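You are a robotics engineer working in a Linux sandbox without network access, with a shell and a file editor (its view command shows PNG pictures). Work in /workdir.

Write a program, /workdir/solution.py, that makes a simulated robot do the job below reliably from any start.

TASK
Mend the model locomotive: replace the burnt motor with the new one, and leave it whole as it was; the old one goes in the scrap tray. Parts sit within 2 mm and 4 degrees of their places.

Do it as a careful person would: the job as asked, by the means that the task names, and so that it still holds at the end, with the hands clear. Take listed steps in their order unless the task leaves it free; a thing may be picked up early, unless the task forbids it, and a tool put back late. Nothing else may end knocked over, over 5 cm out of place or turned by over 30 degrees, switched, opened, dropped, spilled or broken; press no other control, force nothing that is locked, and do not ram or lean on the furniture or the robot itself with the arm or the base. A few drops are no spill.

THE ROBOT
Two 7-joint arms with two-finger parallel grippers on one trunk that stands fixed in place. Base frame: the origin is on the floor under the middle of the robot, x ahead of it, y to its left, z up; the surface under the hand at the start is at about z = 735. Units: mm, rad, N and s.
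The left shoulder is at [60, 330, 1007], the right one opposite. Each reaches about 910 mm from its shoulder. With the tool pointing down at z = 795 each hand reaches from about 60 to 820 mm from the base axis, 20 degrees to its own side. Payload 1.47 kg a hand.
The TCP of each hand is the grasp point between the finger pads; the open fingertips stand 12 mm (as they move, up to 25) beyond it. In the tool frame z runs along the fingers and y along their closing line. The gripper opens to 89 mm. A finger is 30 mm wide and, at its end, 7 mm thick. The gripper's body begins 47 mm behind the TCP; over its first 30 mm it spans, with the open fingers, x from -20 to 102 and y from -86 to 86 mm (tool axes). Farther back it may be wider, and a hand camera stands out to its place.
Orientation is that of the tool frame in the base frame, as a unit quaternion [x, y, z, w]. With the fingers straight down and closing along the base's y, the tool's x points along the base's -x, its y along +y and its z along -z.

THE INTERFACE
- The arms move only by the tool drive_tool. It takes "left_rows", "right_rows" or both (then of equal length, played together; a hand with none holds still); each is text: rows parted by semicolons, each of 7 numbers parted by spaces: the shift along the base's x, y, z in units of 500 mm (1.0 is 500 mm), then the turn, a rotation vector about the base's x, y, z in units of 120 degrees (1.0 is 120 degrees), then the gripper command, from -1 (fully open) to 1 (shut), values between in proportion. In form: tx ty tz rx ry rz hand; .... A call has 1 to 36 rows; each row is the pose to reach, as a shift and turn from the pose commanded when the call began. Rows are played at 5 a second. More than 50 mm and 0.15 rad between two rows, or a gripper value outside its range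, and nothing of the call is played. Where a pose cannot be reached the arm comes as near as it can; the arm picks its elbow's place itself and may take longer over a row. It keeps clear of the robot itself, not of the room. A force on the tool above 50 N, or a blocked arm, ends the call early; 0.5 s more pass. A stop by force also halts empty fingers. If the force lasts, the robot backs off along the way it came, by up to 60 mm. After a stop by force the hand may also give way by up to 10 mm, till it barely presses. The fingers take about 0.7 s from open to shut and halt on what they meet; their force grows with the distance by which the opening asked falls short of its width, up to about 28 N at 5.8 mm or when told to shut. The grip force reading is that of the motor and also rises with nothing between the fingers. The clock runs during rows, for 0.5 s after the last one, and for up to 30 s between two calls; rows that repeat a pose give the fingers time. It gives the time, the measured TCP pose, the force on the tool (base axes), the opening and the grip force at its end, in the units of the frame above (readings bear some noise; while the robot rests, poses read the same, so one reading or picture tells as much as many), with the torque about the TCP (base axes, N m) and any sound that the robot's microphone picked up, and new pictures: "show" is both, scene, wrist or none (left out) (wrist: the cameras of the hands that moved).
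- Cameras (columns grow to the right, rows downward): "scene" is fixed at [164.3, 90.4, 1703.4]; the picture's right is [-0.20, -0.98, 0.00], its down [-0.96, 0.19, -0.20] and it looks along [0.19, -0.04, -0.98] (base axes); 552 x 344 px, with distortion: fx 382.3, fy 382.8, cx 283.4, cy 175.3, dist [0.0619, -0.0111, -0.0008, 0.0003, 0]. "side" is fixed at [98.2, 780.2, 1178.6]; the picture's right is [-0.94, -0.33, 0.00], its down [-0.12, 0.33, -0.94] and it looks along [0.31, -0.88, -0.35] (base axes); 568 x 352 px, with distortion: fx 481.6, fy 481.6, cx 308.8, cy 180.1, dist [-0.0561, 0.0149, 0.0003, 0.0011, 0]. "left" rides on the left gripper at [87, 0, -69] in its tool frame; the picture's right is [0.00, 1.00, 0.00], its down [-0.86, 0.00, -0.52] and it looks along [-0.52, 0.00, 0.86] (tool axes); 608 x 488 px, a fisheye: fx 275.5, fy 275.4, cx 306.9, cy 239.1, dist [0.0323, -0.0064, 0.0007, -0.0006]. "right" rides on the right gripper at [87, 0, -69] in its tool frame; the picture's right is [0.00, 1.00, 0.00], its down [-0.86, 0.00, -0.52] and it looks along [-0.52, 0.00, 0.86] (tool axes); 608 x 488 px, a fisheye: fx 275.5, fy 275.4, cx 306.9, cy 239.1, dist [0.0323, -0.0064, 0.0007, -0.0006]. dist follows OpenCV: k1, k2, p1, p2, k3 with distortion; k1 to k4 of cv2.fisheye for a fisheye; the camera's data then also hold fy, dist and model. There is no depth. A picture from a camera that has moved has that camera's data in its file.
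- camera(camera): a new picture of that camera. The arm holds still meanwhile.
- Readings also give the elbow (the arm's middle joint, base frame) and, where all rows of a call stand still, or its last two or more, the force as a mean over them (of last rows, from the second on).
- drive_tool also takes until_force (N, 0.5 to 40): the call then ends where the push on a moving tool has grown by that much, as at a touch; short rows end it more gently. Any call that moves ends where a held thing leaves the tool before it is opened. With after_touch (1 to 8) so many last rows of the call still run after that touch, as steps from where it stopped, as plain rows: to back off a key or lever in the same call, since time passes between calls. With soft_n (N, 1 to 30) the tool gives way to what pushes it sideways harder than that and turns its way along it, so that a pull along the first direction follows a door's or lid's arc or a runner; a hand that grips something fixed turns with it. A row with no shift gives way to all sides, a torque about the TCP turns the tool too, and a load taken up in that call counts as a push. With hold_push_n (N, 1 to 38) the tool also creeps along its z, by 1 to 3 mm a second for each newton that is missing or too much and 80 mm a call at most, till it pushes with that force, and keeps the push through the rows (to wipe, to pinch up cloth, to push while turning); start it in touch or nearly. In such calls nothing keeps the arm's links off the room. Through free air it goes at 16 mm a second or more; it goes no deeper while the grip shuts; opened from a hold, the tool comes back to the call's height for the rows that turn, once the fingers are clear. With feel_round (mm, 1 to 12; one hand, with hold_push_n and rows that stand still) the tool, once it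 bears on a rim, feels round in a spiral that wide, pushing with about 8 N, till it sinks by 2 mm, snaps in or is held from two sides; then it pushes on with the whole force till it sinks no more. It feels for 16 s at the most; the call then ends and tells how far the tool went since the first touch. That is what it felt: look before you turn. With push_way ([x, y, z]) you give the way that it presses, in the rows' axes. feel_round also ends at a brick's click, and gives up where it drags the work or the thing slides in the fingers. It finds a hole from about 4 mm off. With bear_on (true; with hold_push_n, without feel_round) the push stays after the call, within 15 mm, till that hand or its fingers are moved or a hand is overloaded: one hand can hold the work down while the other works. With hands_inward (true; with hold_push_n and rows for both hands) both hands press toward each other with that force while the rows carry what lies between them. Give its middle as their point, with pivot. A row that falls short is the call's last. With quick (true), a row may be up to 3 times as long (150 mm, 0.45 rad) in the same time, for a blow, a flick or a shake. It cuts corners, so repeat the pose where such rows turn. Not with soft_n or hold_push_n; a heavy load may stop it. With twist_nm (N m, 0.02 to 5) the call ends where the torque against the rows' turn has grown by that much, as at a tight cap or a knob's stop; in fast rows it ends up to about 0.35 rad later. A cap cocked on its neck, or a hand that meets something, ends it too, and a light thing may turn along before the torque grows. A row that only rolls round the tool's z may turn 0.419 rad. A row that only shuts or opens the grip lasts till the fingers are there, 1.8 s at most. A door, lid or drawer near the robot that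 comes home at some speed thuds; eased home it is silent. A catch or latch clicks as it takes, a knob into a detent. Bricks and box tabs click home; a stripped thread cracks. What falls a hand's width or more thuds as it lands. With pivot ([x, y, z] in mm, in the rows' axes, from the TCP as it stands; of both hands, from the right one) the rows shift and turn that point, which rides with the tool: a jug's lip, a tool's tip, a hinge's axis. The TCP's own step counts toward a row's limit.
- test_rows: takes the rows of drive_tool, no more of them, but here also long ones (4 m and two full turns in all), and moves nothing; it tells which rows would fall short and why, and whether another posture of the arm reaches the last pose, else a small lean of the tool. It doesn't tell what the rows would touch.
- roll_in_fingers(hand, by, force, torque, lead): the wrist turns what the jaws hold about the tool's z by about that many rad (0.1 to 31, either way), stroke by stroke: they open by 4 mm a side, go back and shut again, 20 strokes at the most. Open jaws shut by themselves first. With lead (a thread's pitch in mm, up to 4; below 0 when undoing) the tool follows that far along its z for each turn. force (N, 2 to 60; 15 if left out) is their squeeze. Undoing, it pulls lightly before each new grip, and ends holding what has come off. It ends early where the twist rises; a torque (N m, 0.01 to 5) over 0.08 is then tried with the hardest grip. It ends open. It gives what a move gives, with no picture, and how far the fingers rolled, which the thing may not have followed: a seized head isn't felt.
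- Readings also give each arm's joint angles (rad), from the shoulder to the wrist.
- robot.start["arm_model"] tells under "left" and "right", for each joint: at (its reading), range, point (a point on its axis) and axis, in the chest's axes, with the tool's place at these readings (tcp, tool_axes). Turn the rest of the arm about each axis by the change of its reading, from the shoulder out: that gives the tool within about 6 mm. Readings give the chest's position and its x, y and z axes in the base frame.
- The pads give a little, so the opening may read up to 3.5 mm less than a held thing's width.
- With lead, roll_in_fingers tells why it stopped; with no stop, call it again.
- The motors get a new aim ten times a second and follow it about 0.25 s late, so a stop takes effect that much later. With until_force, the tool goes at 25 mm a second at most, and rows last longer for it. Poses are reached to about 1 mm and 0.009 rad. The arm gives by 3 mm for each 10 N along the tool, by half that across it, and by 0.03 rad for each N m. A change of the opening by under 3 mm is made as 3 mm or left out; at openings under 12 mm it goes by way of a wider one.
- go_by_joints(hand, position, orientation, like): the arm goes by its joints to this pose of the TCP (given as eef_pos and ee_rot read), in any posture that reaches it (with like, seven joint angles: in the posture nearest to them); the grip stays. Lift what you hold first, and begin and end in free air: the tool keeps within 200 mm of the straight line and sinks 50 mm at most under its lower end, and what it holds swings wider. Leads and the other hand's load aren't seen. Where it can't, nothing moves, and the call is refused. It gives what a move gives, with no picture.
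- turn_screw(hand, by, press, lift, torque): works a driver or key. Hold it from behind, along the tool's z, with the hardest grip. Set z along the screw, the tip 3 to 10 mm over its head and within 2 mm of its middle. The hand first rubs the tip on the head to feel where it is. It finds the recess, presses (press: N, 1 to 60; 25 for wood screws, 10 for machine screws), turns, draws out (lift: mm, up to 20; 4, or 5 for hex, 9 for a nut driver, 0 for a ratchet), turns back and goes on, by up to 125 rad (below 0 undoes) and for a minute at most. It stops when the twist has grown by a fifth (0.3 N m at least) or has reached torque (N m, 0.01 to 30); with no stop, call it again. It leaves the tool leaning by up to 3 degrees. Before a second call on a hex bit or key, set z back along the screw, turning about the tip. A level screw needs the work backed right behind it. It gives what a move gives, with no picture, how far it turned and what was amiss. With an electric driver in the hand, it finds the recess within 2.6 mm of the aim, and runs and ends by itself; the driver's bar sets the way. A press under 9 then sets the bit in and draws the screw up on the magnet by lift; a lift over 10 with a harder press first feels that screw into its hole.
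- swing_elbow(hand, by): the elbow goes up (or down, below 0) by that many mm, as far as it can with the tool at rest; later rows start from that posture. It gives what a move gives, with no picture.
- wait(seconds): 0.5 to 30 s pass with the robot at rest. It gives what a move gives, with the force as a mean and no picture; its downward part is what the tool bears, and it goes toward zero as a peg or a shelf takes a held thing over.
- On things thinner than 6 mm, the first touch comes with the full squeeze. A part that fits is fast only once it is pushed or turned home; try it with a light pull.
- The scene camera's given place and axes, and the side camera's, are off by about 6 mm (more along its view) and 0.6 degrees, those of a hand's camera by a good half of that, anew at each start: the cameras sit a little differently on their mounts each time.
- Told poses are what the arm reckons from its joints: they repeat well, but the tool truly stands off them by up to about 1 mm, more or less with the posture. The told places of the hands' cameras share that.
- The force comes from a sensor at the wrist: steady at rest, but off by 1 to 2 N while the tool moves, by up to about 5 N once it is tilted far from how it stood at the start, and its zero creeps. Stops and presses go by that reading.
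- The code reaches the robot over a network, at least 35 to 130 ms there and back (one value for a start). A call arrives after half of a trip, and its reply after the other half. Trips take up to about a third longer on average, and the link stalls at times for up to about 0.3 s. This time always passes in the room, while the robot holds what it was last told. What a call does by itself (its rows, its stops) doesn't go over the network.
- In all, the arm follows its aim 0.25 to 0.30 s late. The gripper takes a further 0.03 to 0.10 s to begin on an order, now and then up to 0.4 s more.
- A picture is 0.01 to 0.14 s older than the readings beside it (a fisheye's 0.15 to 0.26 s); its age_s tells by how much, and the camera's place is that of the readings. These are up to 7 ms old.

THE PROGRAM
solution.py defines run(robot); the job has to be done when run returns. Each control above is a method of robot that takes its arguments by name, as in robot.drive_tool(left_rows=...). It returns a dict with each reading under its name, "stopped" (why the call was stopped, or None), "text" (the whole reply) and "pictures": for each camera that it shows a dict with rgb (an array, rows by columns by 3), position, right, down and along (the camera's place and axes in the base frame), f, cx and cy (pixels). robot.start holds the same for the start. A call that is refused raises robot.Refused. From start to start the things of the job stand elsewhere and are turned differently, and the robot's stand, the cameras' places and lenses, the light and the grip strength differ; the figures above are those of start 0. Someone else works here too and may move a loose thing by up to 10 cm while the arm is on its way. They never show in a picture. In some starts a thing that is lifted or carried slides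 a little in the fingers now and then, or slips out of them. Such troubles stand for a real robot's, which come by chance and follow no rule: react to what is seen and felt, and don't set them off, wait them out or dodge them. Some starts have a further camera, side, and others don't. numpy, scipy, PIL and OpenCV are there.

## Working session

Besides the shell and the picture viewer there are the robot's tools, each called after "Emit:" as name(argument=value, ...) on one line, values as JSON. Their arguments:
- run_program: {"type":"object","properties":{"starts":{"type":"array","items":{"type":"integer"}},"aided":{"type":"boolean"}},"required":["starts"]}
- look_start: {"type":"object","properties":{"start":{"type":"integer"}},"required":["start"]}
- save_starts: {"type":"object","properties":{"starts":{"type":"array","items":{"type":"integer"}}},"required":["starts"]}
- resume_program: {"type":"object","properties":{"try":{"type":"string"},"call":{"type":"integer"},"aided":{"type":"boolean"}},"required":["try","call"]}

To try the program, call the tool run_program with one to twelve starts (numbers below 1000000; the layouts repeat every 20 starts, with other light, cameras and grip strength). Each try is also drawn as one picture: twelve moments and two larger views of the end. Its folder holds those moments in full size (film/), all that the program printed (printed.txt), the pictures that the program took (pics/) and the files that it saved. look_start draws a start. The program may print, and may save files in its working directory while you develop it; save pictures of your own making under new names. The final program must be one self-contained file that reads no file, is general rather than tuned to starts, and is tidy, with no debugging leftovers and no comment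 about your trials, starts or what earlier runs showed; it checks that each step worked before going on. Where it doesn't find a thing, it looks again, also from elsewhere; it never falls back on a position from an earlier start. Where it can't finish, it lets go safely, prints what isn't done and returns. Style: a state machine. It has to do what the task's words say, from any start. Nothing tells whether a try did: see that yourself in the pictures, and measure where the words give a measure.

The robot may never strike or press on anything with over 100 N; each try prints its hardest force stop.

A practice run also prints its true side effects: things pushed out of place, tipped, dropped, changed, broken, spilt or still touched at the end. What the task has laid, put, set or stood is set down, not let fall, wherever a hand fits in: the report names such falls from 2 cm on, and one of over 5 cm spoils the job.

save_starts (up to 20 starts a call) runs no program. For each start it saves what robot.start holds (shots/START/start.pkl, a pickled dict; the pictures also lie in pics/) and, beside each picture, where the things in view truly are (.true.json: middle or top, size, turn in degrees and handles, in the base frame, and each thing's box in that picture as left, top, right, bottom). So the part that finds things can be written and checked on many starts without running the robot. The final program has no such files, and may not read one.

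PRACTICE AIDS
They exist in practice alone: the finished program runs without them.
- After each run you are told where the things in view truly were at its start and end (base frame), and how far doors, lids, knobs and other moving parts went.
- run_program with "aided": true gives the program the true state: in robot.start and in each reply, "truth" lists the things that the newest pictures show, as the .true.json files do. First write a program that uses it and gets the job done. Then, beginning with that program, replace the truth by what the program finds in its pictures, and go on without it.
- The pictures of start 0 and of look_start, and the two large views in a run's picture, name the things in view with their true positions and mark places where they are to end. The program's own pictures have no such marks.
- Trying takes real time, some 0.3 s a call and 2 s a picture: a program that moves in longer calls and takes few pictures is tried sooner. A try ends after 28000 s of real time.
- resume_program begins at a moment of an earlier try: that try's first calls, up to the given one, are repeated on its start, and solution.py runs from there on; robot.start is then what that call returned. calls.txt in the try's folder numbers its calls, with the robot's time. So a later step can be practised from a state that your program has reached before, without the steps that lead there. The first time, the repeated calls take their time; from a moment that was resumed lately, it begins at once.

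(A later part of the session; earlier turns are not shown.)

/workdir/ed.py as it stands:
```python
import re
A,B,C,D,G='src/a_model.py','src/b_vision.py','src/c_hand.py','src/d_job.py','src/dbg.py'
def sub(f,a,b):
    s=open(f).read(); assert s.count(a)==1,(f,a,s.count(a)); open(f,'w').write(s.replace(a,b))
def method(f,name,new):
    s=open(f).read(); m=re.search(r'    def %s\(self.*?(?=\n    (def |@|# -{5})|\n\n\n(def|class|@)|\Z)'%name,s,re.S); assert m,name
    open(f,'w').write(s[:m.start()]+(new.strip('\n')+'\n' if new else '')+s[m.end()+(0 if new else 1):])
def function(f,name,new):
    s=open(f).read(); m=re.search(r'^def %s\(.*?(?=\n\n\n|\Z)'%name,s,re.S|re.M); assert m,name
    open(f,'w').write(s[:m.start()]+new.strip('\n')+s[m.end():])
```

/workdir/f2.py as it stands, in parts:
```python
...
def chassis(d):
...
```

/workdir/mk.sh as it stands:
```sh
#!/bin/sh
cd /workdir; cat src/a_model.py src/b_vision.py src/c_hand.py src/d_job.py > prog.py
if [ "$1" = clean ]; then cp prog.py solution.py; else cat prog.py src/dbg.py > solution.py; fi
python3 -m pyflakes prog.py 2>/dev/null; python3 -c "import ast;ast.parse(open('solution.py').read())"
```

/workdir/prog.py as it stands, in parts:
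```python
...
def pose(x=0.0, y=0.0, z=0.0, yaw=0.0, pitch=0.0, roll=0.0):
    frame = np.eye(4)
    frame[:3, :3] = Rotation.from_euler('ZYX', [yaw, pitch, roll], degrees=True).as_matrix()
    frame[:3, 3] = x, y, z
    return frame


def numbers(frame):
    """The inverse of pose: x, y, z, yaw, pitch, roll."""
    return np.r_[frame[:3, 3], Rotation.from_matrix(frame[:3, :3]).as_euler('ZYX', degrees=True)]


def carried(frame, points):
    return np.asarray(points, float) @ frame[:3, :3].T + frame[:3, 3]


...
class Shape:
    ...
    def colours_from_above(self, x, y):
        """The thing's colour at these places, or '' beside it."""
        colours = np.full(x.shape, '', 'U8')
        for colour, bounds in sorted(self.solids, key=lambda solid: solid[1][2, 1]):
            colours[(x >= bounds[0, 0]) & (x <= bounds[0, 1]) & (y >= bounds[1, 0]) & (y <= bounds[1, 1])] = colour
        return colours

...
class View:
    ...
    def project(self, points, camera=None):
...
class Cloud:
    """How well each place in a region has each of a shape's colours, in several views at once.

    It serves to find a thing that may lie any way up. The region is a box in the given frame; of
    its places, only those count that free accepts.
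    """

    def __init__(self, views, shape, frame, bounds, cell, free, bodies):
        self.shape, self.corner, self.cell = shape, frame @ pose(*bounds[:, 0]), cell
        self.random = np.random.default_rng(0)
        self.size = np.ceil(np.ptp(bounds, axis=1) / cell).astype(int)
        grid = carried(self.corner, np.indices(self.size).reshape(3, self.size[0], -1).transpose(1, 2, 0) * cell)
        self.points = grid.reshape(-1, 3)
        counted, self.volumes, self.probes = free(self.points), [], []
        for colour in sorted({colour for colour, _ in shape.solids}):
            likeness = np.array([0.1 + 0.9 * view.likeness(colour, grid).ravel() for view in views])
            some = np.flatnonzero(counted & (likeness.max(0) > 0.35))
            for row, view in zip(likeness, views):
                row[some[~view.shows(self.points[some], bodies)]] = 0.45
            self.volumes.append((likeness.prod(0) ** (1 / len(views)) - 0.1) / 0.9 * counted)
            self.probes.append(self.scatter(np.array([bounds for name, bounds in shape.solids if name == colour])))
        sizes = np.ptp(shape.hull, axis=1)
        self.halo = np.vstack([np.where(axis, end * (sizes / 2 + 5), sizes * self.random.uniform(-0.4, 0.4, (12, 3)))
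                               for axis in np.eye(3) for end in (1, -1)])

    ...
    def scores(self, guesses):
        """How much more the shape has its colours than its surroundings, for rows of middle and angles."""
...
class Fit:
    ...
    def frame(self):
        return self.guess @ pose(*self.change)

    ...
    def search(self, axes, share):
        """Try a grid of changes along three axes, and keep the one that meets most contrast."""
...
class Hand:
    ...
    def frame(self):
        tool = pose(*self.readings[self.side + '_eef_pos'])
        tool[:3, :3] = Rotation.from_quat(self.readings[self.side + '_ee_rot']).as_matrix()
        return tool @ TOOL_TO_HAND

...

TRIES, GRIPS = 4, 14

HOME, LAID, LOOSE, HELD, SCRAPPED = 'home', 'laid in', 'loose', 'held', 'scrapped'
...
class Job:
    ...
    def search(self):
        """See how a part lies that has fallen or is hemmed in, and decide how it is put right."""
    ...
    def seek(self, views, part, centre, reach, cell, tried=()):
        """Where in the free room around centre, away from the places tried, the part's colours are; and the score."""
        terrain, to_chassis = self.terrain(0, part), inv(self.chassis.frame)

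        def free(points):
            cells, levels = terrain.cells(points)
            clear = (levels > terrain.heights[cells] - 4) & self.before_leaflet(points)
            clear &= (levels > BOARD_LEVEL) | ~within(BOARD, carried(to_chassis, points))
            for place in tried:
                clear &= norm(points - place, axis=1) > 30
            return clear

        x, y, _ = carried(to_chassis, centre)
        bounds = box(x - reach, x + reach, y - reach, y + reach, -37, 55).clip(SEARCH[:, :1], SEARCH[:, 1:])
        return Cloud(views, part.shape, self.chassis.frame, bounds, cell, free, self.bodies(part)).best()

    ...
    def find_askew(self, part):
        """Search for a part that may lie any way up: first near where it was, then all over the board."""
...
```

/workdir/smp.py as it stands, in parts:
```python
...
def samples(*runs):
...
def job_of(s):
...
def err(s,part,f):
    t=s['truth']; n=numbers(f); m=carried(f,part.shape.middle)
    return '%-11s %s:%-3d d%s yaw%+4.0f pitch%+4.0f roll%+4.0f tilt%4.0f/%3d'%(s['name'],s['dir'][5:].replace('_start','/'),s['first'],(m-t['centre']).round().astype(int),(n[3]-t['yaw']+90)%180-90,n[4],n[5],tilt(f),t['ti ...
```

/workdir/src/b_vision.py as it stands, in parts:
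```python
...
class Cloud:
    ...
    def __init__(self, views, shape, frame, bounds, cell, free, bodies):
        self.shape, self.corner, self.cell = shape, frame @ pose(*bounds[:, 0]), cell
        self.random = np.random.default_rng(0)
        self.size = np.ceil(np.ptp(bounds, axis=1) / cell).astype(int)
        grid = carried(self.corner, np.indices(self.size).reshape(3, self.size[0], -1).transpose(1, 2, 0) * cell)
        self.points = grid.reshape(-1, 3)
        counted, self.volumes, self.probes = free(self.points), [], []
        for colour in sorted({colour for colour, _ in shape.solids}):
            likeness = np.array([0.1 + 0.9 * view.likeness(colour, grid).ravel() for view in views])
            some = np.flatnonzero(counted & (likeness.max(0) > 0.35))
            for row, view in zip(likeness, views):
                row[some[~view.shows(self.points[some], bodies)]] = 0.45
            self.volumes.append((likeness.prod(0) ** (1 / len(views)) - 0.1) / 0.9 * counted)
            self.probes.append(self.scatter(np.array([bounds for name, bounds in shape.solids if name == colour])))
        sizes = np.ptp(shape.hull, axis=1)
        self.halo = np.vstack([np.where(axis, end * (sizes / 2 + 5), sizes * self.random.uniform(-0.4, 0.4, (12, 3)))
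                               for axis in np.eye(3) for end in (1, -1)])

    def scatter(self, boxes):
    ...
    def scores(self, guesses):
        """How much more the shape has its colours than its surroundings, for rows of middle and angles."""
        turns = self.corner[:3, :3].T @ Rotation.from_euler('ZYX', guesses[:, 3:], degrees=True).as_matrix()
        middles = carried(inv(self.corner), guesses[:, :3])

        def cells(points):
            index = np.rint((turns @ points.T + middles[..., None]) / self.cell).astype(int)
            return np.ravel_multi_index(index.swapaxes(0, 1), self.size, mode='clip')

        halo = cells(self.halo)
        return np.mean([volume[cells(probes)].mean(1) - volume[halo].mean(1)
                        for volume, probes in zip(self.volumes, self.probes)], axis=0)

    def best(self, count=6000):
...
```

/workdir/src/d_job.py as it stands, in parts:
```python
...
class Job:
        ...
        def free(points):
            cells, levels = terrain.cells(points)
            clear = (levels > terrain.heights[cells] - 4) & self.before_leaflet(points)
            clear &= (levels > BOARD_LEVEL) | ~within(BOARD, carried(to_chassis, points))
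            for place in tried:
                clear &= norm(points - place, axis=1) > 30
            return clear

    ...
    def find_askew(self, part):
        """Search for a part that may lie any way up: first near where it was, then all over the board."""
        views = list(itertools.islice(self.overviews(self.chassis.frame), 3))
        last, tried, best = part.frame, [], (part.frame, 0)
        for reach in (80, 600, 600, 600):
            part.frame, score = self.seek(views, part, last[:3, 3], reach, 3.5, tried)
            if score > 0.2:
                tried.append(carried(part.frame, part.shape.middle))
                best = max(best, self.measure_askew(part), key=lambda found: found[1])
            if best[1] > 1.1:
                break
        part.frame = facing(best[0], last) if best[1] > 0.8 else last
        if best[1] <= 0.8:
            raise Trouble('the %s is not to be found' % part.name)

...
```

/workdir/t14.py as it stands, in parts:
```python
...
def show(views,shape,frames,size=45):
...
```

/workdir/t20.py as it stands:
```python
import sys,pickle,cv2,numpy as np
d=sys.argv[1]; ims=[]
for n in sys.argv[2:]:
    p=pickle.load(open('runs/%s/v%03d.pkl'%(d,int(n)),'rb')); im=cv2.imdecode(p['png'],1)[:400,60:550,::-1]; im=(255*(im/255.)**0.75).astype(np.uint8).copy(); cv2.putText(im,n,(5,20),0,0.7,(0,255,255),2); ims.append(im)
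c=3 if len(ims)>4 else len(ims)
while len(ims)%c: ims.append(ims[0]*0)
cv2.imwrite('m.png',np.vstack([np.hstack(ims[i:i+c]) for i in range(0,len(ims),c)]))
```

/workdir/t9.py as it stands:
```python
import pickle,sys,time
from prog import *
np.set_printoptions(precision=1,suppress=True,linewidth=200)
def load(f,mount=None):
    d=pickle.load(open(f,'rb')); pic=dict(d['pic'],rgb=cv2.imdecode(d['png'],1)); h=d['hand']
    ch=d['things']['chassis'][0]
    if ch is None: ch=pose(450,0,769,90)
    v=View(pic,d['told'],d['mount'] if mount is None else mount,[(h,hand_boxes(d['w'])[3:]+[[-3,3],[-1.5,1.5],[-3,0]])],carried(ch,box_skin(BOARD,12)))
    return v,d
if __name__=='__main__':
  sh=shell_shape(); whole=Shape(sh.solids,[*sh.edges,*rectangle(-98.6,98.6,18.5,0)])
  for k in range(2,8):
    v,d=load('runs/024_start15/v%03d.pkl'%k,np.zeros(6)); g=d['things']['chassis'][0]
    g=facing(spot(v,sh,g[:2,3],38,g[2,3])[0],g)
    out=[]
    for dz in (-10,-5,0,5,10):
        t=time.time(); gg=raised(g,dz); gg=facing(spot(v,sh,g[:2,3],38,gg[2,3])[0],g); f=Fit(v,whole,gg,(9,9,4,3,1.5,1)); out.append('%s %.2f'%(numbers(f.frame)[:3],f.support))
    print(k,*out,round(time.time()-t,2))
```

```bash
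cd /workdir && cat > lv.sh <<'E'
#!/bin/sh
# lv.sh run from-pattern [nth] [lines] [drop-regex]: compact log view
L=/workdir/runs/$1/log.txt; n=$(grep -n -E "$2" $L | sed -n "${3:-1}p" | cut -d: -f1)
sed -n "$n,\$p" $L | grep -vE "${5:-FIT|SPOT}|SAMPLE|show$|TRUTH" | sed -E 's/ e \[[^]]*\]//; s/ T \[[^]]*\]//; s/ J .*//; s/ +/ /g; s/stopped in row/S/; s/the force on the tool changed.*/touch/' | cut -c1-150 | head -${4:-40}
E
chmod +x lv.sh; ./lv.sh 037_start71 "^DROP shell" 1 200 XXX | grep -vE "^ [0-9]+ r n" | head -48; python3 t20.py 037_start71 9 10 14 15 16 17
```

```text
DROP shell loose at (array([ 0.1, -0.4, 23.7]), 'yaw', -89.0, 'tilt', 0) call 64
TROUBLE carry the right hand was stopped: the held thing left the tool (hook)
STATE recover shell t=125.1
 65 l n1 [399.9 299.7 943.8 89.9 62.2 -0.1] F [-0.3 0.1 0. ] w 44.5 L0.0 
STATE survey shell t=127.4
 SPOT v10 h25 r340 [280.5 139.9 743.3 -90. ] 0.76
 SPOT v10 h20 r340 [ 272.2 -114.5 743.3 55. ] 0.87
STATE choose shell t=131.6
STATE search shell t=131.6
 FIT v14 h43 [383.3 -38.1 793.5 77.4 19.5 2.3] chg [-1.4 -2.1 -0.1 6.7 3.6 0.3] sup 0.19 slack 4 4
 FIT v14 h43 [367.4 -31.3 798.5 72. 14.3 45.1] chg [-1.7 -0.8 -0.9 2.5 -0. -0.4] sup 0.17 slack 4 4
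 FIT v14 h43 [362.8 -26.1 812.9 71.4 17.5 90.9] chg [-2.6 -1.5 0. -1.5 1.1 0.5] sup 0.18 slack 4 4
 FIT v14 h43 [371.2 -23.6 828.5 72. 19.6 135.2] chg [-1.9 0.4 0.8 -3.7 -1.4 -0.3] sup 0.17 slack 4 4
 FIT v14 h43 [ 389. -26.3 834.2 78.4 22.4 -179.4] chg [-0. 3.4 0.1 -7.6 -6.5 -1.7] sup 0.27 slack 4 4
 FIT v14 h43 [ 399.6 -31.6 828.8 74.1 19.1 -134. ] chg [ 0.1 -0.4 -0.4 -0.4 -4.8 -0.1] sup 0.16 slack 4 4
 FIT v14 h43 [406. -38.4 813.6 72.7 17.9 -89.5] chg [ 0.1 0.1 -2.1 1.9 -2.4 -0.2] sup 0.21 slack 4 4
 FIT v14 h43 [396. -40.4 799. 73. 17.7 -43.5] chg [-0.8 0.6 -0. 3.1 -0.7 0.7] sup 0.16 slack 4 4
 FIT v18 h43 [385.9 -35.4 789. 79.5 16.6 1.5] chg [ 0.1 0. -1. 6.5 0.3 -0.4] sup 0.18 slack 4 4
 FIT v18 h43 [371.9 -29.9 796.3 76.8 15.8 46. ] chg [-0.9 0. 0.1 3.2 2.4 -0.1] sup 0.17 slack 4 4
 FIT v18 h43 [368.1 -24.2 809.4 75. 22.7 91.8] chg [-0.5 -1.3 1.1 -6.3 2.1 0.9] sup 0.15 slack 4 4
 FIT v18 h43 [378. -21.4 826.2 76. 21.3 135.4] chg [ 0.2 3.4 1.5 -5.7 -1.3 -0.6] sup 0.23 slack 4 4
 FIT v18 h43 [ 392.4 -23.5 830.9 77.7 18.1 -179.1] chg [ 1. 2.6 -0.2 -4.7 -1.7 -0.5] sup 0.20 slack 4 4
 FIT v18 h43 [ 400.4 -30.9 821.6 78.4 18.1 -132.3] chg [-0.9 0.8 4.5 -2.6 -5. 1.1] sup 0.17 slack 4 4
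 FIT v18 h43 [409.3 -37.6 810. 75.3 15.9 -89.3] chg [-1.2 0.8 -1.5 -0.5 -2.5 -0.1] sup 0.18 slack 4 4
 FIT v18 h43 [403.4 -38.9 797.2 76.5 20.7 -42.6] chg [-0.5 -2.7 -1. 5.6 0.6 1.2] sup 0.16 slack 4 4
 FIT v22 h20 [ 273.6 -115.7 743.4 54.3 -0. -0. ] chg [-0.1 -1.8 0.1 -0.7 -0. -0. ] sup 0.83 slack 7 0.7
 FIT v22 h43 [205.2 -72.8 765.1 86.1 -7.1 -1.4] chg [ 0.3 1.3 1.4 -2.8 -4. -1.5] sup 0.08 slack 4 4
 FIT v22 h43 [192.6 -73.4 769.7 90.3 -4. 44.4] chg [-0.4 -1.1 0.7 1.6 0.4 -0.5] sup 0.08 slack 4 4
 FIT v22 h43 [184.6 -73.8 783.4 90.2 -2.8 92.9] chg [-0.1 -1.7 -0.5 -0.3 1.3 3. ] sup 0.05 slack 4 4
 FIT v22 h43 [188.9 -74.5 800.8 83.8 -4.2 136.7] chg [ 0.2 -1.3 -2.1 4.4 -2.8 1.2] sup 0.05 slack 4 4
 FIT v22 h43 [ 203. -74.9 806.5 90. -0.1 -174.4] chg [ 0.4 -3.4 0. -1.1 -3. 5.7] sup 0.10 slack 4 4
 FIT v22 h43 [ 222.2 -75.5 800.9 86.5 -0.2 -137.2] chg [-0.2 -0. -1. 3.7 -0.3 -2.3] sup 0.10 slack 4 4
 FIT v22 h43 [229.2 -74.2 785.3 90. 0. -97.8] chg [ 0.4 -0.2 -1.3 3.1 -1.1 -7.8] sup 0.06 slack 4 4
 FIT v22 h43 [221.2 -73.6 767.8 89. -2. -43.5] chg [-0.1 1.9 -1.3 0.9 0.8 1.6] sup 0.05 slack 4 4
 FIT v26 h20 [ 273.6 -115.4 743.4 53.9 -0. 0. ] chg [ 0.2 0.1 0.1 -0.4 -0. 0. ] sup 0.66 slack 7 0.7
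 FIT v26 h43 [ 180. -145.1 680.4 -85.3 7.3 0.6] chg [ 0.2 -1.5 0.2 2.7 1.3 0.3] sup 0.07 slack 4 4
 FIT v26 h43 [ 196.2 -145.2 688.5 -92.3 7.1 42.6] chg [ 0. 1.2 1.7 -3.8 -2.2 -1.9] sup 0.08 slack 4 4
 FIT v26 h43 [ 201.8 -145.4 698.9 -90.5 12.2 87.3] chg [-0.7 -2.7 1.1 -6.2 -2.5 -2.1] sup 0.04 slack 4 4
 FIT v26 h43 [ 197.5 -148.5 716.4 -88.4 7. 135.2] chg [ 0.5 -0.6 -0.4 -0.5 -1. 0.2] sup 0.14 slack 4 4
 FIT v26 h43 [ 183.6 -149.4 723.2 -90.4 8. 176.9] chg [ 0.2 -2. -0.4 2.4 -2. -2.9] sup 0.12 slack 4 4
 FIT v26 h43 [ 165.6 -148.8 716.3 -92.4 12. -136.8] chg [-0.3 0.8 -0.4 7.3 -1.2 -1.2] sup 0.06 slack 4 4
 FIT v26 h43 [ 160.9 -148.5 704.1 -90.2 0.9 -88.5] chg [ 0.5 -2.6 0.8 -5. 2.2 1.5] sup 0.13 slack 4 4
 FIT v26 h43 [ 166.2 -146.2 686.6 -90.4 6.3 -48.1] chg [ 0.2 -0.2 0. -1.4 1.9 -2.9] sup 0.11 slack 4 4
FOUND shell at [ 0. -0. 24.] err [-13. 1. 22.] yaw-13 pitch+22 roll-179 tilt 158/0 scores 0.82 0.78 0.50 0.52 v 11 call 109
STATE drag shell t=258.8
TROUBLE drag the top of the shell is not felt
STATE recover shell t=278.9
 114 l n1 [399.5 300.2 943.9 90.5 61.8 0.9] F [-0.3 0.2 -0.1] w 44.5 L-0.1 
```

View /workdir/m.png

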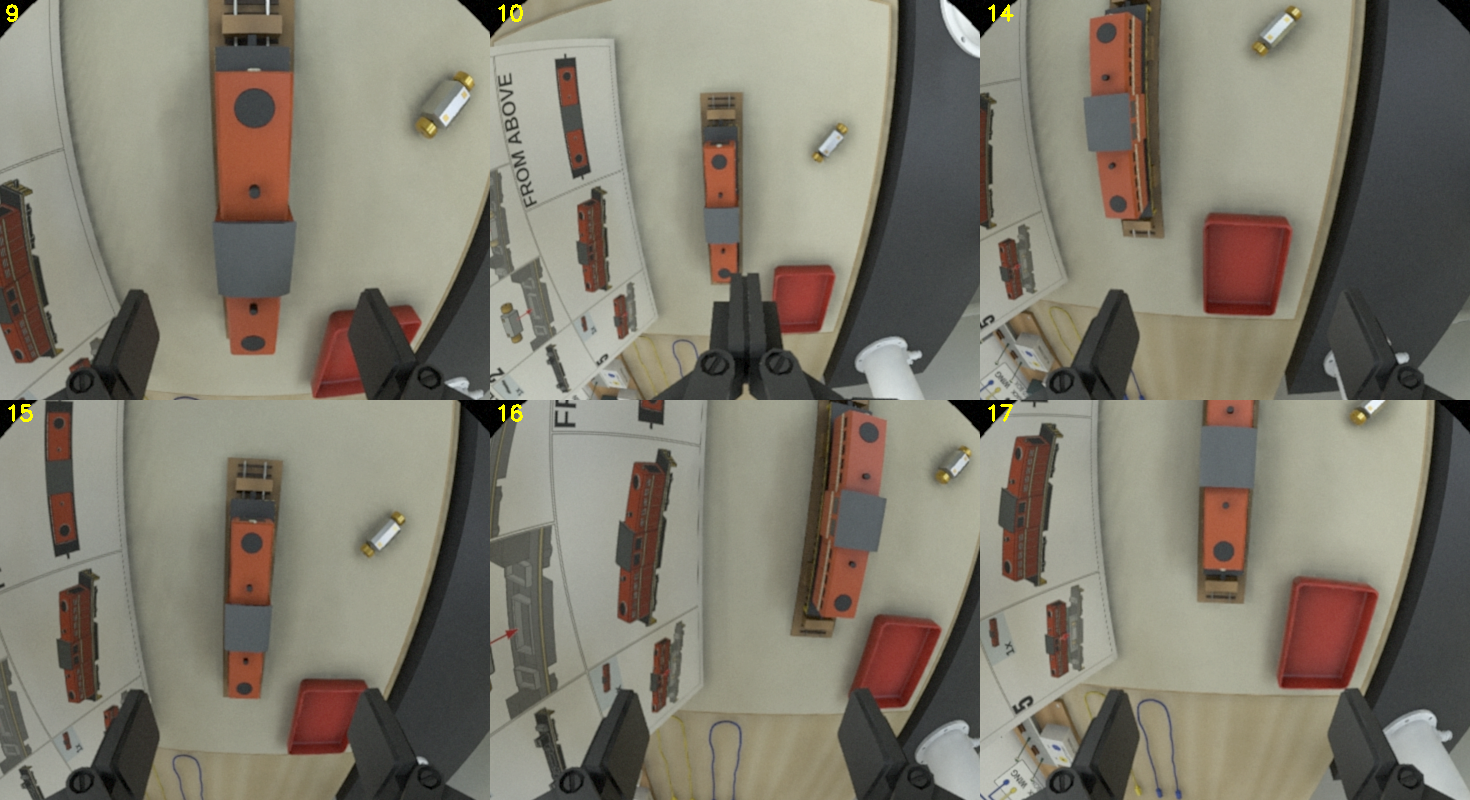

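```bash
cd /workdir && ./lv.sh 037_start71 "^DROP shell home" 1 300 XXX | grep -E "FIT v.* h43|FOUND" | head -18;  python3 t20.py 037_start71 118 119 121 122 123 124
```

```text
 FIT v121 h43 [ 415.6 -114. 735.5 19.6 -22.7 -2.1] chg [ 0.3 1. -2. 0.7 2. -1.8] sup 0.09 slack 4 4
 FIT v121 h43 [ 408.6 -101.7 742.9 20.2 -22.8 44.3] chg [ 1. -0.4 -0.2 -0.5 2.2 -0.1] sup 0.07 slack 4 4
 FIT v121 h43 [399.5 -95.7 755.7 19.3 -22.6 90.8] chg [ 0.3 -1.2 -2.2 -2.1 0.4 0.9] sup 0.09 slack 4 4
 FIT v121 h43 [ 394.7 -107.9 770.2 20.3 -23.2 133. ] chg [-1.3 1.3 0.8 -1.9 -0.2 -1.5] sup 0.09 slack 4 4
 FIT v121 h43 [ 397.4 -119.8 775.9 16.9 -21.7 -178.2] chg [-0.1 -1.5 0.2 1.9 -3.1 1. ] sup 0.05 slack 4 4
 FIT v121 h43 [ 404.1 -136.5 770.1 20.9 -24.9 -135.1] chg [-1.7 0.6 -1.2 -1.4 -1.2 0.7] sup 0.07 slack 4 4
 FIT v121 h43 [ 413.9 -137.9 755.8 15.8 -23.5 -91.8] chg [ 0.4 1.1 0.4 1.2 2.9 -3. ] sup 0.06 slack 4 4
 FIT v121 h43 [ 417.5 -131.4 744.1 20.4 -24.4 -44.7] chg [ 0.5 -1.4 0.2 1.2 -0.7 0.9] sup 0.08 slack 4 4
 FIT v125 h43 [ 419.8 -112.8 737.6 35. -29.6 0.8] chg [-0.5 -0.9 -0.8 -0.3 -1.5 0.6] sup 0.23 slack 4 4
 FIT v125 h43 [ 408.1 -100.9 744. 41.9 -34.7 42.5] chg [ 0.2 0.2 -0.5 8.6 -1. 0.8] sup 0.20 slack 4 4
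 FIT v125 h43 [ 398.9 -100.4 757.8 34.6 -31.4 89.3] chg [ 0.2 0.3 0. 3.4 -0.6 -1. ] sup 0.22 slack 4 4
 FIT v125 h43 [ 396.6 -110. 770.1 36.6 -27. 135.1] chg [-0.5 -0.2 0.6 -1.5 0. 0.7] sup 0.23 slack 4 4
 FIT v125 h43 [ 404.2 -125.5 775.5 35.7 -27.2 179.4] chg [-0.4 2.2 0.7 -0.3 -0.9 -0.5] sup 0.21 slack 4 4
 FIT v125 h43 [ 413.4 -134.3 770.8 35.7 -28.1 -135.2] chg [-0.5 -0.5 0.1 -0.2 -0.2 -0. ] sup 0.22 slack 4 4
 FIT v125 h43 [ 423.9 -136.2 756.4 39.3 -32. -92.4] chg [-0.7 0.8 -0.9 -4. -3.3 -0.4] sup 0.21 slack 4 4
 FIT v125 h43 [ 426.6 -125.6 743.3 41.7 -31.8 -48. ] chg [ 0.5 0.7 -0.9 1.1 -6.6 0.1] sup 0.24 slack 4 4
 FIT v129 h43 [ 421.5 -133.8 756.2 39.7 -12.6 -0.7] chg [-0.3 0.9 -0.4 0.7 0.4 -0.6] sup 0.19 slack 4 4
 FIT v129 h43 [ 412. -123.6 762.9 38.2 -12.1 45.9] chg [ 0.4 -0.2 0.2 -1.1 0.1 0.8] sup 0.20 slack 4 4
```

View /workdir/m.png

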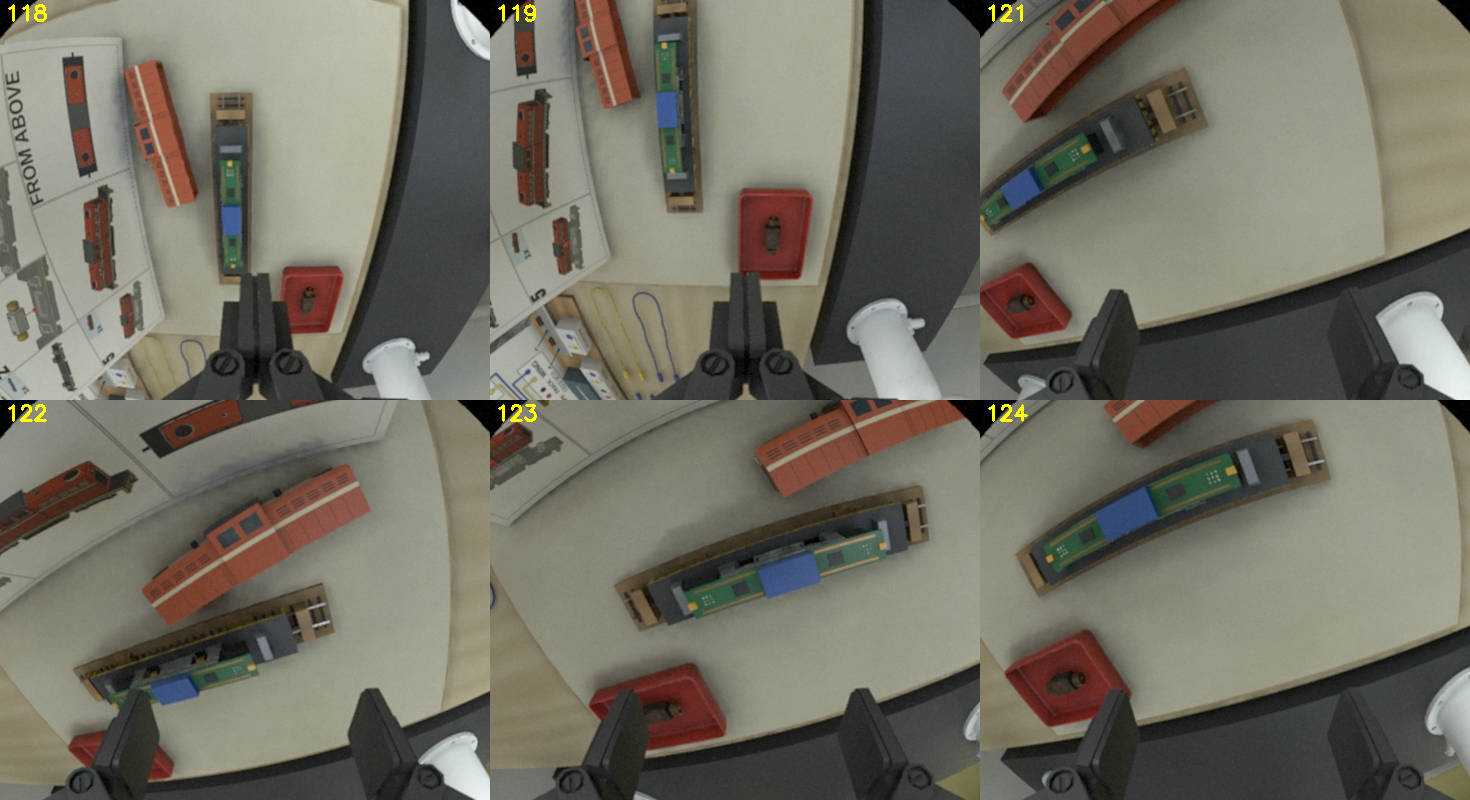

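```bash
cd /workdir && python3 - <<'E'
from ed import *
sub(B,"for colour in sorted({colour for colour, _ in shape.solids}):","for colour in sorted({colour for colour, _ in shape.solids} - {'slate'}):")
sub(B,"""    It serves to find a thing that may lie any way up. The region is a box in the given frame; of
    its places, only those count that free accepts.""","""    It serves to find a thing that may lie any way up. The region is a box in the given frame; of
    its places, only those count that free accepts. Slate, the colour of the chassis, is left out.""")
sub(D,"""        terrain, to_chassis = self.terrain(0, part), inv(self.chassis.frame)
""","""        inside = [thing for thing in self.parts if part is self.shell and thing.place == HOME]
        terrain, to_chassis = self.terrain(0, part, *inside), inv(self.chassis.frame)
""")
sub(D,"TRIES, GRIPS = 4, 14","TRIES, GRIPS = 8, 24")
E
./mk.sh; cat > fin2.py <<'E'
from smp import *
import prog
S=samples(*sys.argv[1].split(','))
for s in S:
    if len(sys.argv)>2 and not re.search(sys.argv[2],s['name']): continue
    job,views=job_of(s); part=job.part; t0=time.time(); log=[]
    if s['guess']: part.frame=pose(*s['guess'])
    g=norm((part.frame[:3,3]-s['truth']['centre'])[:2])
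    def gl(p):
        m=carried(p.frame,p.shape.middle); rest=views[3:]
        def sc(v):
            px=v.project(m[None])[0]; return norm(px-(304,200))+norm(v.camera[:3,3]-m)
        return sorted(rest,key=sc)[:4]
    job.overviews=lambda a: iter(views[:3]); job.glances=gl
    m=job.measure_askew
    def mm(p):
        d=norm(carried(p.frame,p.shape.middle)-s['truth']['centre']); f,sc=m(p); log.append('%.0f:%.2f'%(d,sc)); return f,sc
    job.measure_askew=mm
    try: job.find_askew(part); print(err(s,part,part.frame),'g%.0f'%g,*log,'%.0fs'%(time.time()-t0),flush=True)
    except Trouble as e: print(s['dir'],s['first'],e,*log)
E
python3 fin2.py 036,037 'shell|decoder'
```

```text
decoder     036/65:14  d[1 0 1] yaw  +0 pitch  +0 roll  +0 tilt   0/  0 g1 5:1.63 7s
decoder     036/65:73  d[0 0 1] yaw  -0 pitch  +0 roll  -1 tilt   1/  0 g1 7:1.65 7s
decoder     036/66:14  d[0 0 0] yaw  +0 pitch  +0 roll  +1 tilt   1/  0 g43 7:1.64 7s
decoder     036/66:21  d[0 0 0] yaw  +1 pitch  +0 roll  +0 tilt   0/  0 g0 3:1.69 7s
decoder     036/67:14  d[ 1 -1  2] yaw  -0 pitch  +1 roll -62 tilt  62/ 61 g44 3:1.35 10s
decoder     036/67:21  d[ 1 -1  0] yaw  -0 pitch  +0 roll  +0 tilt   0/  0 g2 6:1.70 8s
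decoder     036/67:86  d[2 0 1] yaw  -0 pitch  +0 roll+180 tilt 179/180 g45 22:1.30 8s
decoder     036/67:93  d[ 1  0 -5] yaw  -0 pitch  +0 roll-140 tilt 140/180 g2 3:1.14 9s
decoder     036/67:100 d[1 0 0] yaw  +0 pitch  +0 roll  +0 tilt   0/  0 g1 6:1.67 8s
shell       037/68:11  d[   1 -104   -2] yaw  -0 pitch  -1 roll+156 tilt 156/  0 g29 101:0.60 31:0.67 70:1.00 35:0.80 58s
shell       037/68:98  d[  1 101  -6] yaw  -1 pitch  +5 roll+180 tilt 175/  0 g4 102:0.69 31:0.65 51:0.82 54:0.66 42s
shell       037/69:89  d[  -5 -113   -7] yaw  -6 pitch  -2 roll-178 tilt 178/  0 g21 107:0.70 63:0.68 57:0.84 45:0.74 27s
shell       037/70:11  d[  0 110  -3] yaw  -1 pitch  -5 roll-179 tilt 175/  0 g54 110:0.73 50:0.96 42:0.83 68:0.78 38s
shell       037/71:11  d[  2 -39  15] yaw  -0 pitch -10 roll-179 tilt 170/  0 g57 56:0.81 14:0.70 61:0.72 57:0.84 29s
shell       037/71:118 d[-17  -3  -2] yaw  +1 pitch  +4 roll+178 tilt 176/ 89 g81 13:0.97 55:0.96 33:0.95 57:0.84 46s
```

```bash
cd /workdir && python3 - <<'E'
from ed import *
sub(B,"""        counted, self.volumes, self.probes = free(self.points), [], []
""","""        counted = free(self.points) & np.pad(np.ones(self.size - 2, bool), 1).ravel()
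        self.volumes, self.probes = [], []
""")
sub(D,"for reach in (80, 600, 600, 600):","for reach in (60 + part.shape.length / 2, 600, 600, 600):")
E
./mk.sh; python3 fin2.py 036,037 'shell|decoder'
```

```text
decoder     036/65:14  d[1 0 0] yaw  +0 pitch  +0 roll  -0 tilt   0/  0 g1 6:1.64 4s
decoder     036/65:73  d[0 0 1] yaw  -0 pitch  +0 roll  -0 tilt   0/  0 g1 7:1.64 4s
decoder     036/66:14  d[0 0 0] yaw  +0 pitch  +0 roll  +1 tilt   1/  0 g43 6:1.63 5s
decoder     036/66:21  d[0 0 0] yaw  +1 pitch  -0 roll  +0 tilt   0/  0 g0 5:1.68 5s
decoder     036/67:14  d[ 1 -1  2] yaw  -0 pitch  +1 roll -62 tilt  62/ 61 g44 6:1.37 6s
decoder     036/67:21  d[ 1 -1  0] yaw  -0 pitch  +0 roll  +0 tilt   0/  0 g2 5:1.70 5s
decoder     036/67:86  d[ 2  0 -1] yaw  -0 pitch  -0 roll-158 tilt 158/180 g45 4:0.92 33:1.08 44:0.83 32:0.89 25s
decoder     036/67:93  d[ 2  0 -2] yaw  -0 pitch  +0 roll-154 tilt 154/180 g2 3:1.18 6s
decoder     036/67:100 d[1 0 0] yaw  +0 pitch  +0 roll  +0 tilt   0/  0 g1 6:1.67 4s
shell       037/68:11  d[-2  0 -4] yaw  -0 pitch  +0 roll +22 tilt  22/  0 g29 33:0.75 71:0.78 46:0.88 46:0.69 46s
shell       037/68:98  d[ 0 25  2] yaw  +0 pitch  +7 roll-179 tilt 173/  0 g4 34:0.78 39:0.85 57:0.71 72:0.85 38s
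runs/037_start69 89 the shell is not to be found 62:0.75 45:0.69 50:0.71 57:0.80
shell       037/70:11  d[  0 -21  -2] yaw  -1 pitch  -5 roll-180 tilt 175/  0 g54 28:0.71 55:0.87 53:0.66 70:0.78 35s
shell       037/71:11  d[ -2 -29  12] yaw  -0 pitch  -4 roll-179 tilt 176/  0 g57 29:0.82 48:0.71 63:0.89 33:0.73 37s
shell       037/71:118 d[-6 -1  1] yaw  +0 pitch  -0 roll+109 tilt 109/ 89 g81 12:0.96 59:1.04 39:0.89 50:1.04 41s
```

```bash
cd /workdir && cat > t22.py <<'E'
from smp import *
import prog
ims=[]
for s in samples('037'):
    if s['name']!='shell': continue
    job,views=job_of(s); part=job.part; t=s['truth']
    C=[]; o=prog.Cloud.best
    def best(self,count=6000):
        C.append(self); return o(self,count)
    prog.Cloud.best=best
    f,sc=job.seek(views[:3],part,np.array(t['centre']),140,3.5); prog.Cloud.best=o; c=C[0]
    g=np.array([[*t['centre'],t['yaw'],0,r] for r in (0,90,180,-90)])
    print(s['dir'],s['first'],(carried(f,part.shape.middle)-t['centre']).round(),numbers(f)[3:].round(),round(sc,2),'true',c.scores(g).round(2))
    V=c.volumes[0].reshape(c.size)
    im=np.hstack([V.max(2),V[:,:,8],V[:,:,12],V.max(1)]); im=cv2.resize((im*255).clip(0,255).astype(np.uint8),None,fx=3,fy=3); ims.append(cv2.copyMakeBorder(im,0,3,0,900-im.shape[1],0,value=128))
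cv2.imwrite('m.png',np.hstack([cv2.copyMakeBorder(np.vstack(ims[i:i+3]),0,800-sum(len(x) for x in ims[i:i+3]),0,0,0) for i in (0,3)]))
E
python3 t22.py
```

```text
runs/037_start68 11 [-4. 33.  3.] [-90.  -0.   0.] 0.54 true [0.2 0.2 0.2 0.2]
runs/037_start68 98 [-4. 33.  3.] [-90.   0.   0.] 0.51 true [0.3 0.2 0.2 0.2]
runs/037_start69 89 [ 1. 50.  8.] [58. 38.  0.] 0.43 true [0.2 0.2 0.2 0.2]
runs/037_start70 11 [ -2. -14.  -1.] [ 92.   6. 180.] 0.48 true [0.2 0.2 0.2 0.1]
runs/037_start71 11 [  6. -34.   3.] [78. 26.  0.] 0.46 true [0.2 0.1 0.2 0.1]
runs/037_start71 118 [-10.  -6.   5.] [-76.   1.   0.] 0.67 true [0.2 0.4 0.5 0.4]
```

View /workdir/m.png

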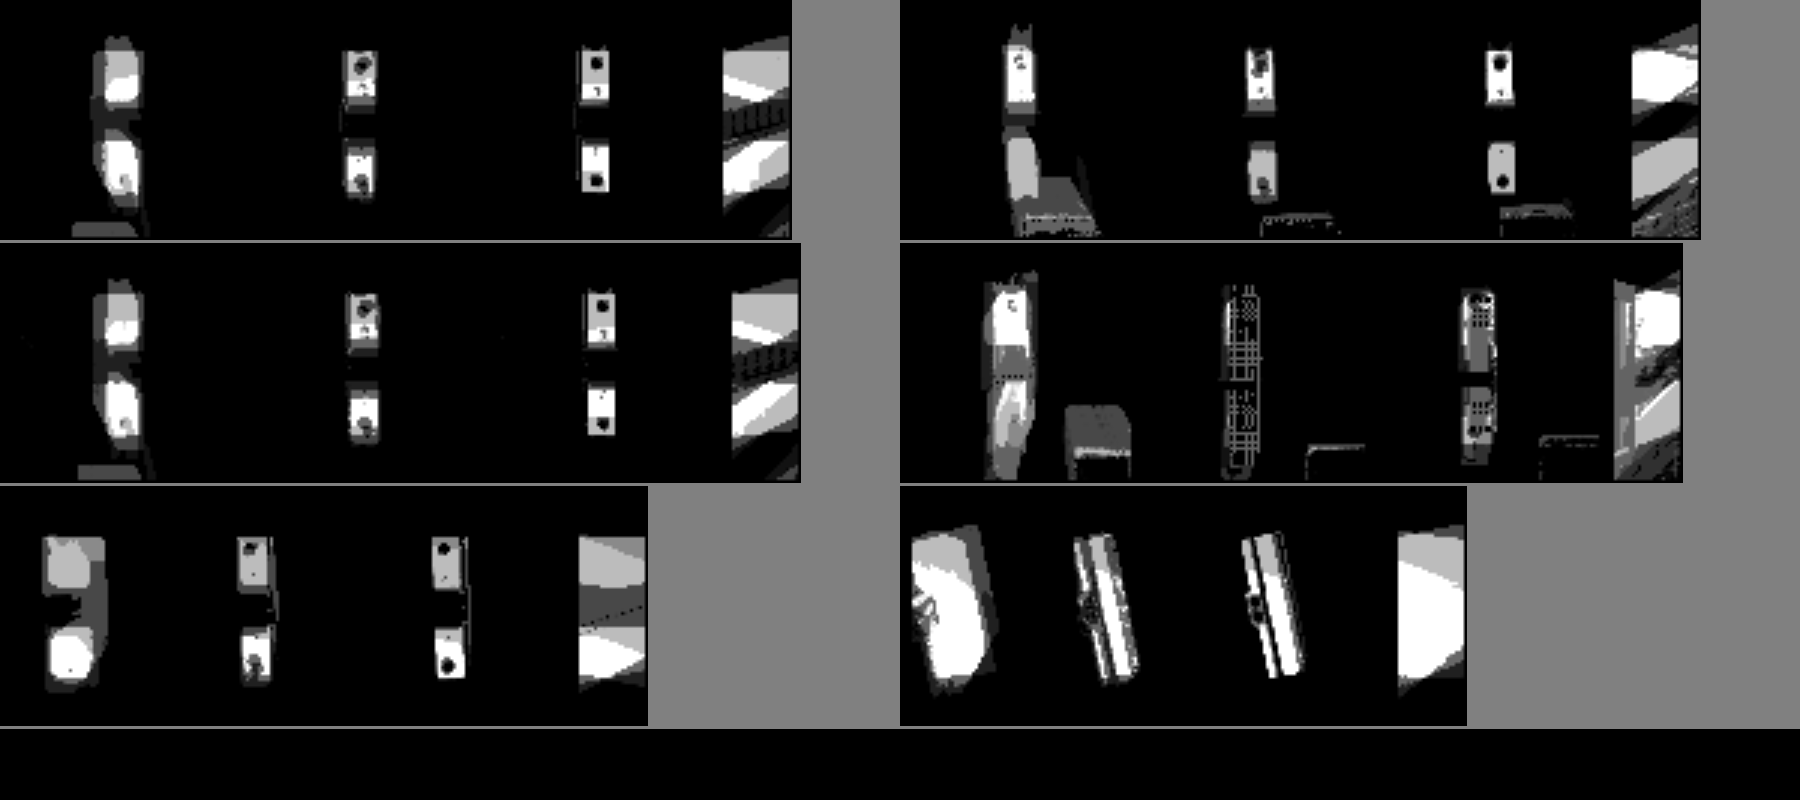

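```bash
cd /workdir && python3 - <<'E'
from ed import *
sub(B,"""            self.probes.append(self.scatter(np.array([bounds for name, bounds in shape.solids if name == colour])))
        sizes = np.ptp(shape.hull, axis=1)
        self.halo = np.vstack([np.where(axis, end * (sizes / 2 + 5), sizes * self.random.uniform(-0.4, 0.4, (12, 3)))
                               for axis in np.eye(3) for end in (1, -1)])
""","""            self.probes.append(self.scatter(colour))
        sizes = np.ptp(shape.hull, axis=1)
        self.halo = np.vstack([np.where(axis, end * (sizes / 2 + 5), sizes * self.random.uniform(-0.4, 0.4, (20, 3)))
                               for axis in np.eye(3) for end in (1, -1)])
""")
method(B,'scatter','''
    def scatter(self, colour):
        """Points that fill the shape where it has this colour, told from its middle."""
        boxes = np.array([bounds for name, bounds in self.shape.solids if name == colour])
        sizes = np.ptp(boxes, axis=2)
        chosen = self.random.choice(len(boxes), 100, p=sizes.prod(1) / sizes.prod(1).sum())
        points = boxes[chosen].mean(2) + (sizes[chosen] - 1) * self.random.uniform(-0.5, 0.5, (100, 3))
        return points[self.shape.colours_from_above(*points.T[:2]) == colour] - self.shape.middle
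''')
sub(B,"""        halo = cells(self.halo)
        return np.mean([volume[cells(probes)].mean(1) - volume[halo].mean(1)
                        for volume, probes in zip(self.volumes, self.probes)], axis=0)
""","""        halo, slant = cells(self.halo), self.shape.length * abs(turns[:, 2, 0])
        return np.mean([volume[cells(probes)].mean(1) - volume[halo].mean(1)
                        for volume, probes in zip(self.volumes, self.probes)], axis=0) - slant / 1000
""")
sub(D,"self.terrain(0, part, *inside)","self.terrain(2, part, *inside)")
E
./mk.sh; python3 t22.py; python3 - <<'E'
import sys; sys.path.insert(0,'/workdir')
from smp import *
from t14 import show
out=[]
for s in samples('036'):
    if '67' in s['dir'] and s['first']==93:
        job,views=job_of(s); part=job.part; sh=part.shape; t=s['truth']; V=views[3:]
        f=pose(*np.add(t['centre'],(1.5,0,0.5)),t['yaw'],0,180)@pose(*-sh.middle)
        cv2.imwrite('m.png',show(V,sh,[f.copy(),f],size=70))
E
```

```text
runs/037_start68 11 [-1. -0.  1.] [ 91.  -0. 180.] 0.68 true [0.6 0.5 0.5 0.5]
runs/037_start68 98 [-2. -1.  3.] [ 92.   2. 180.] 0.67 true [0.5 0.4 0.5 0.5]
runs/037_start69 89 [3. 2. 3.] [-85.   3. 180.] 0.63 true [0.5 0.5 0.5 0.4]
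runs/037_start70 11 [-1.  2.  4.] [-88.   0.   0.] 0.65 true [0.6 0.4 0.5 0.4]
runs/037_start71 11 [-3.  2. 15.] [-89.  -1.   0.] 0.72 true [0.3 0.3 0.5 0.3]
runs/037_start71 118 [-5. -0.  3.] [-68.  -1.   0.] 0.67 true [0.5 0.5 0.5 0.4]
```

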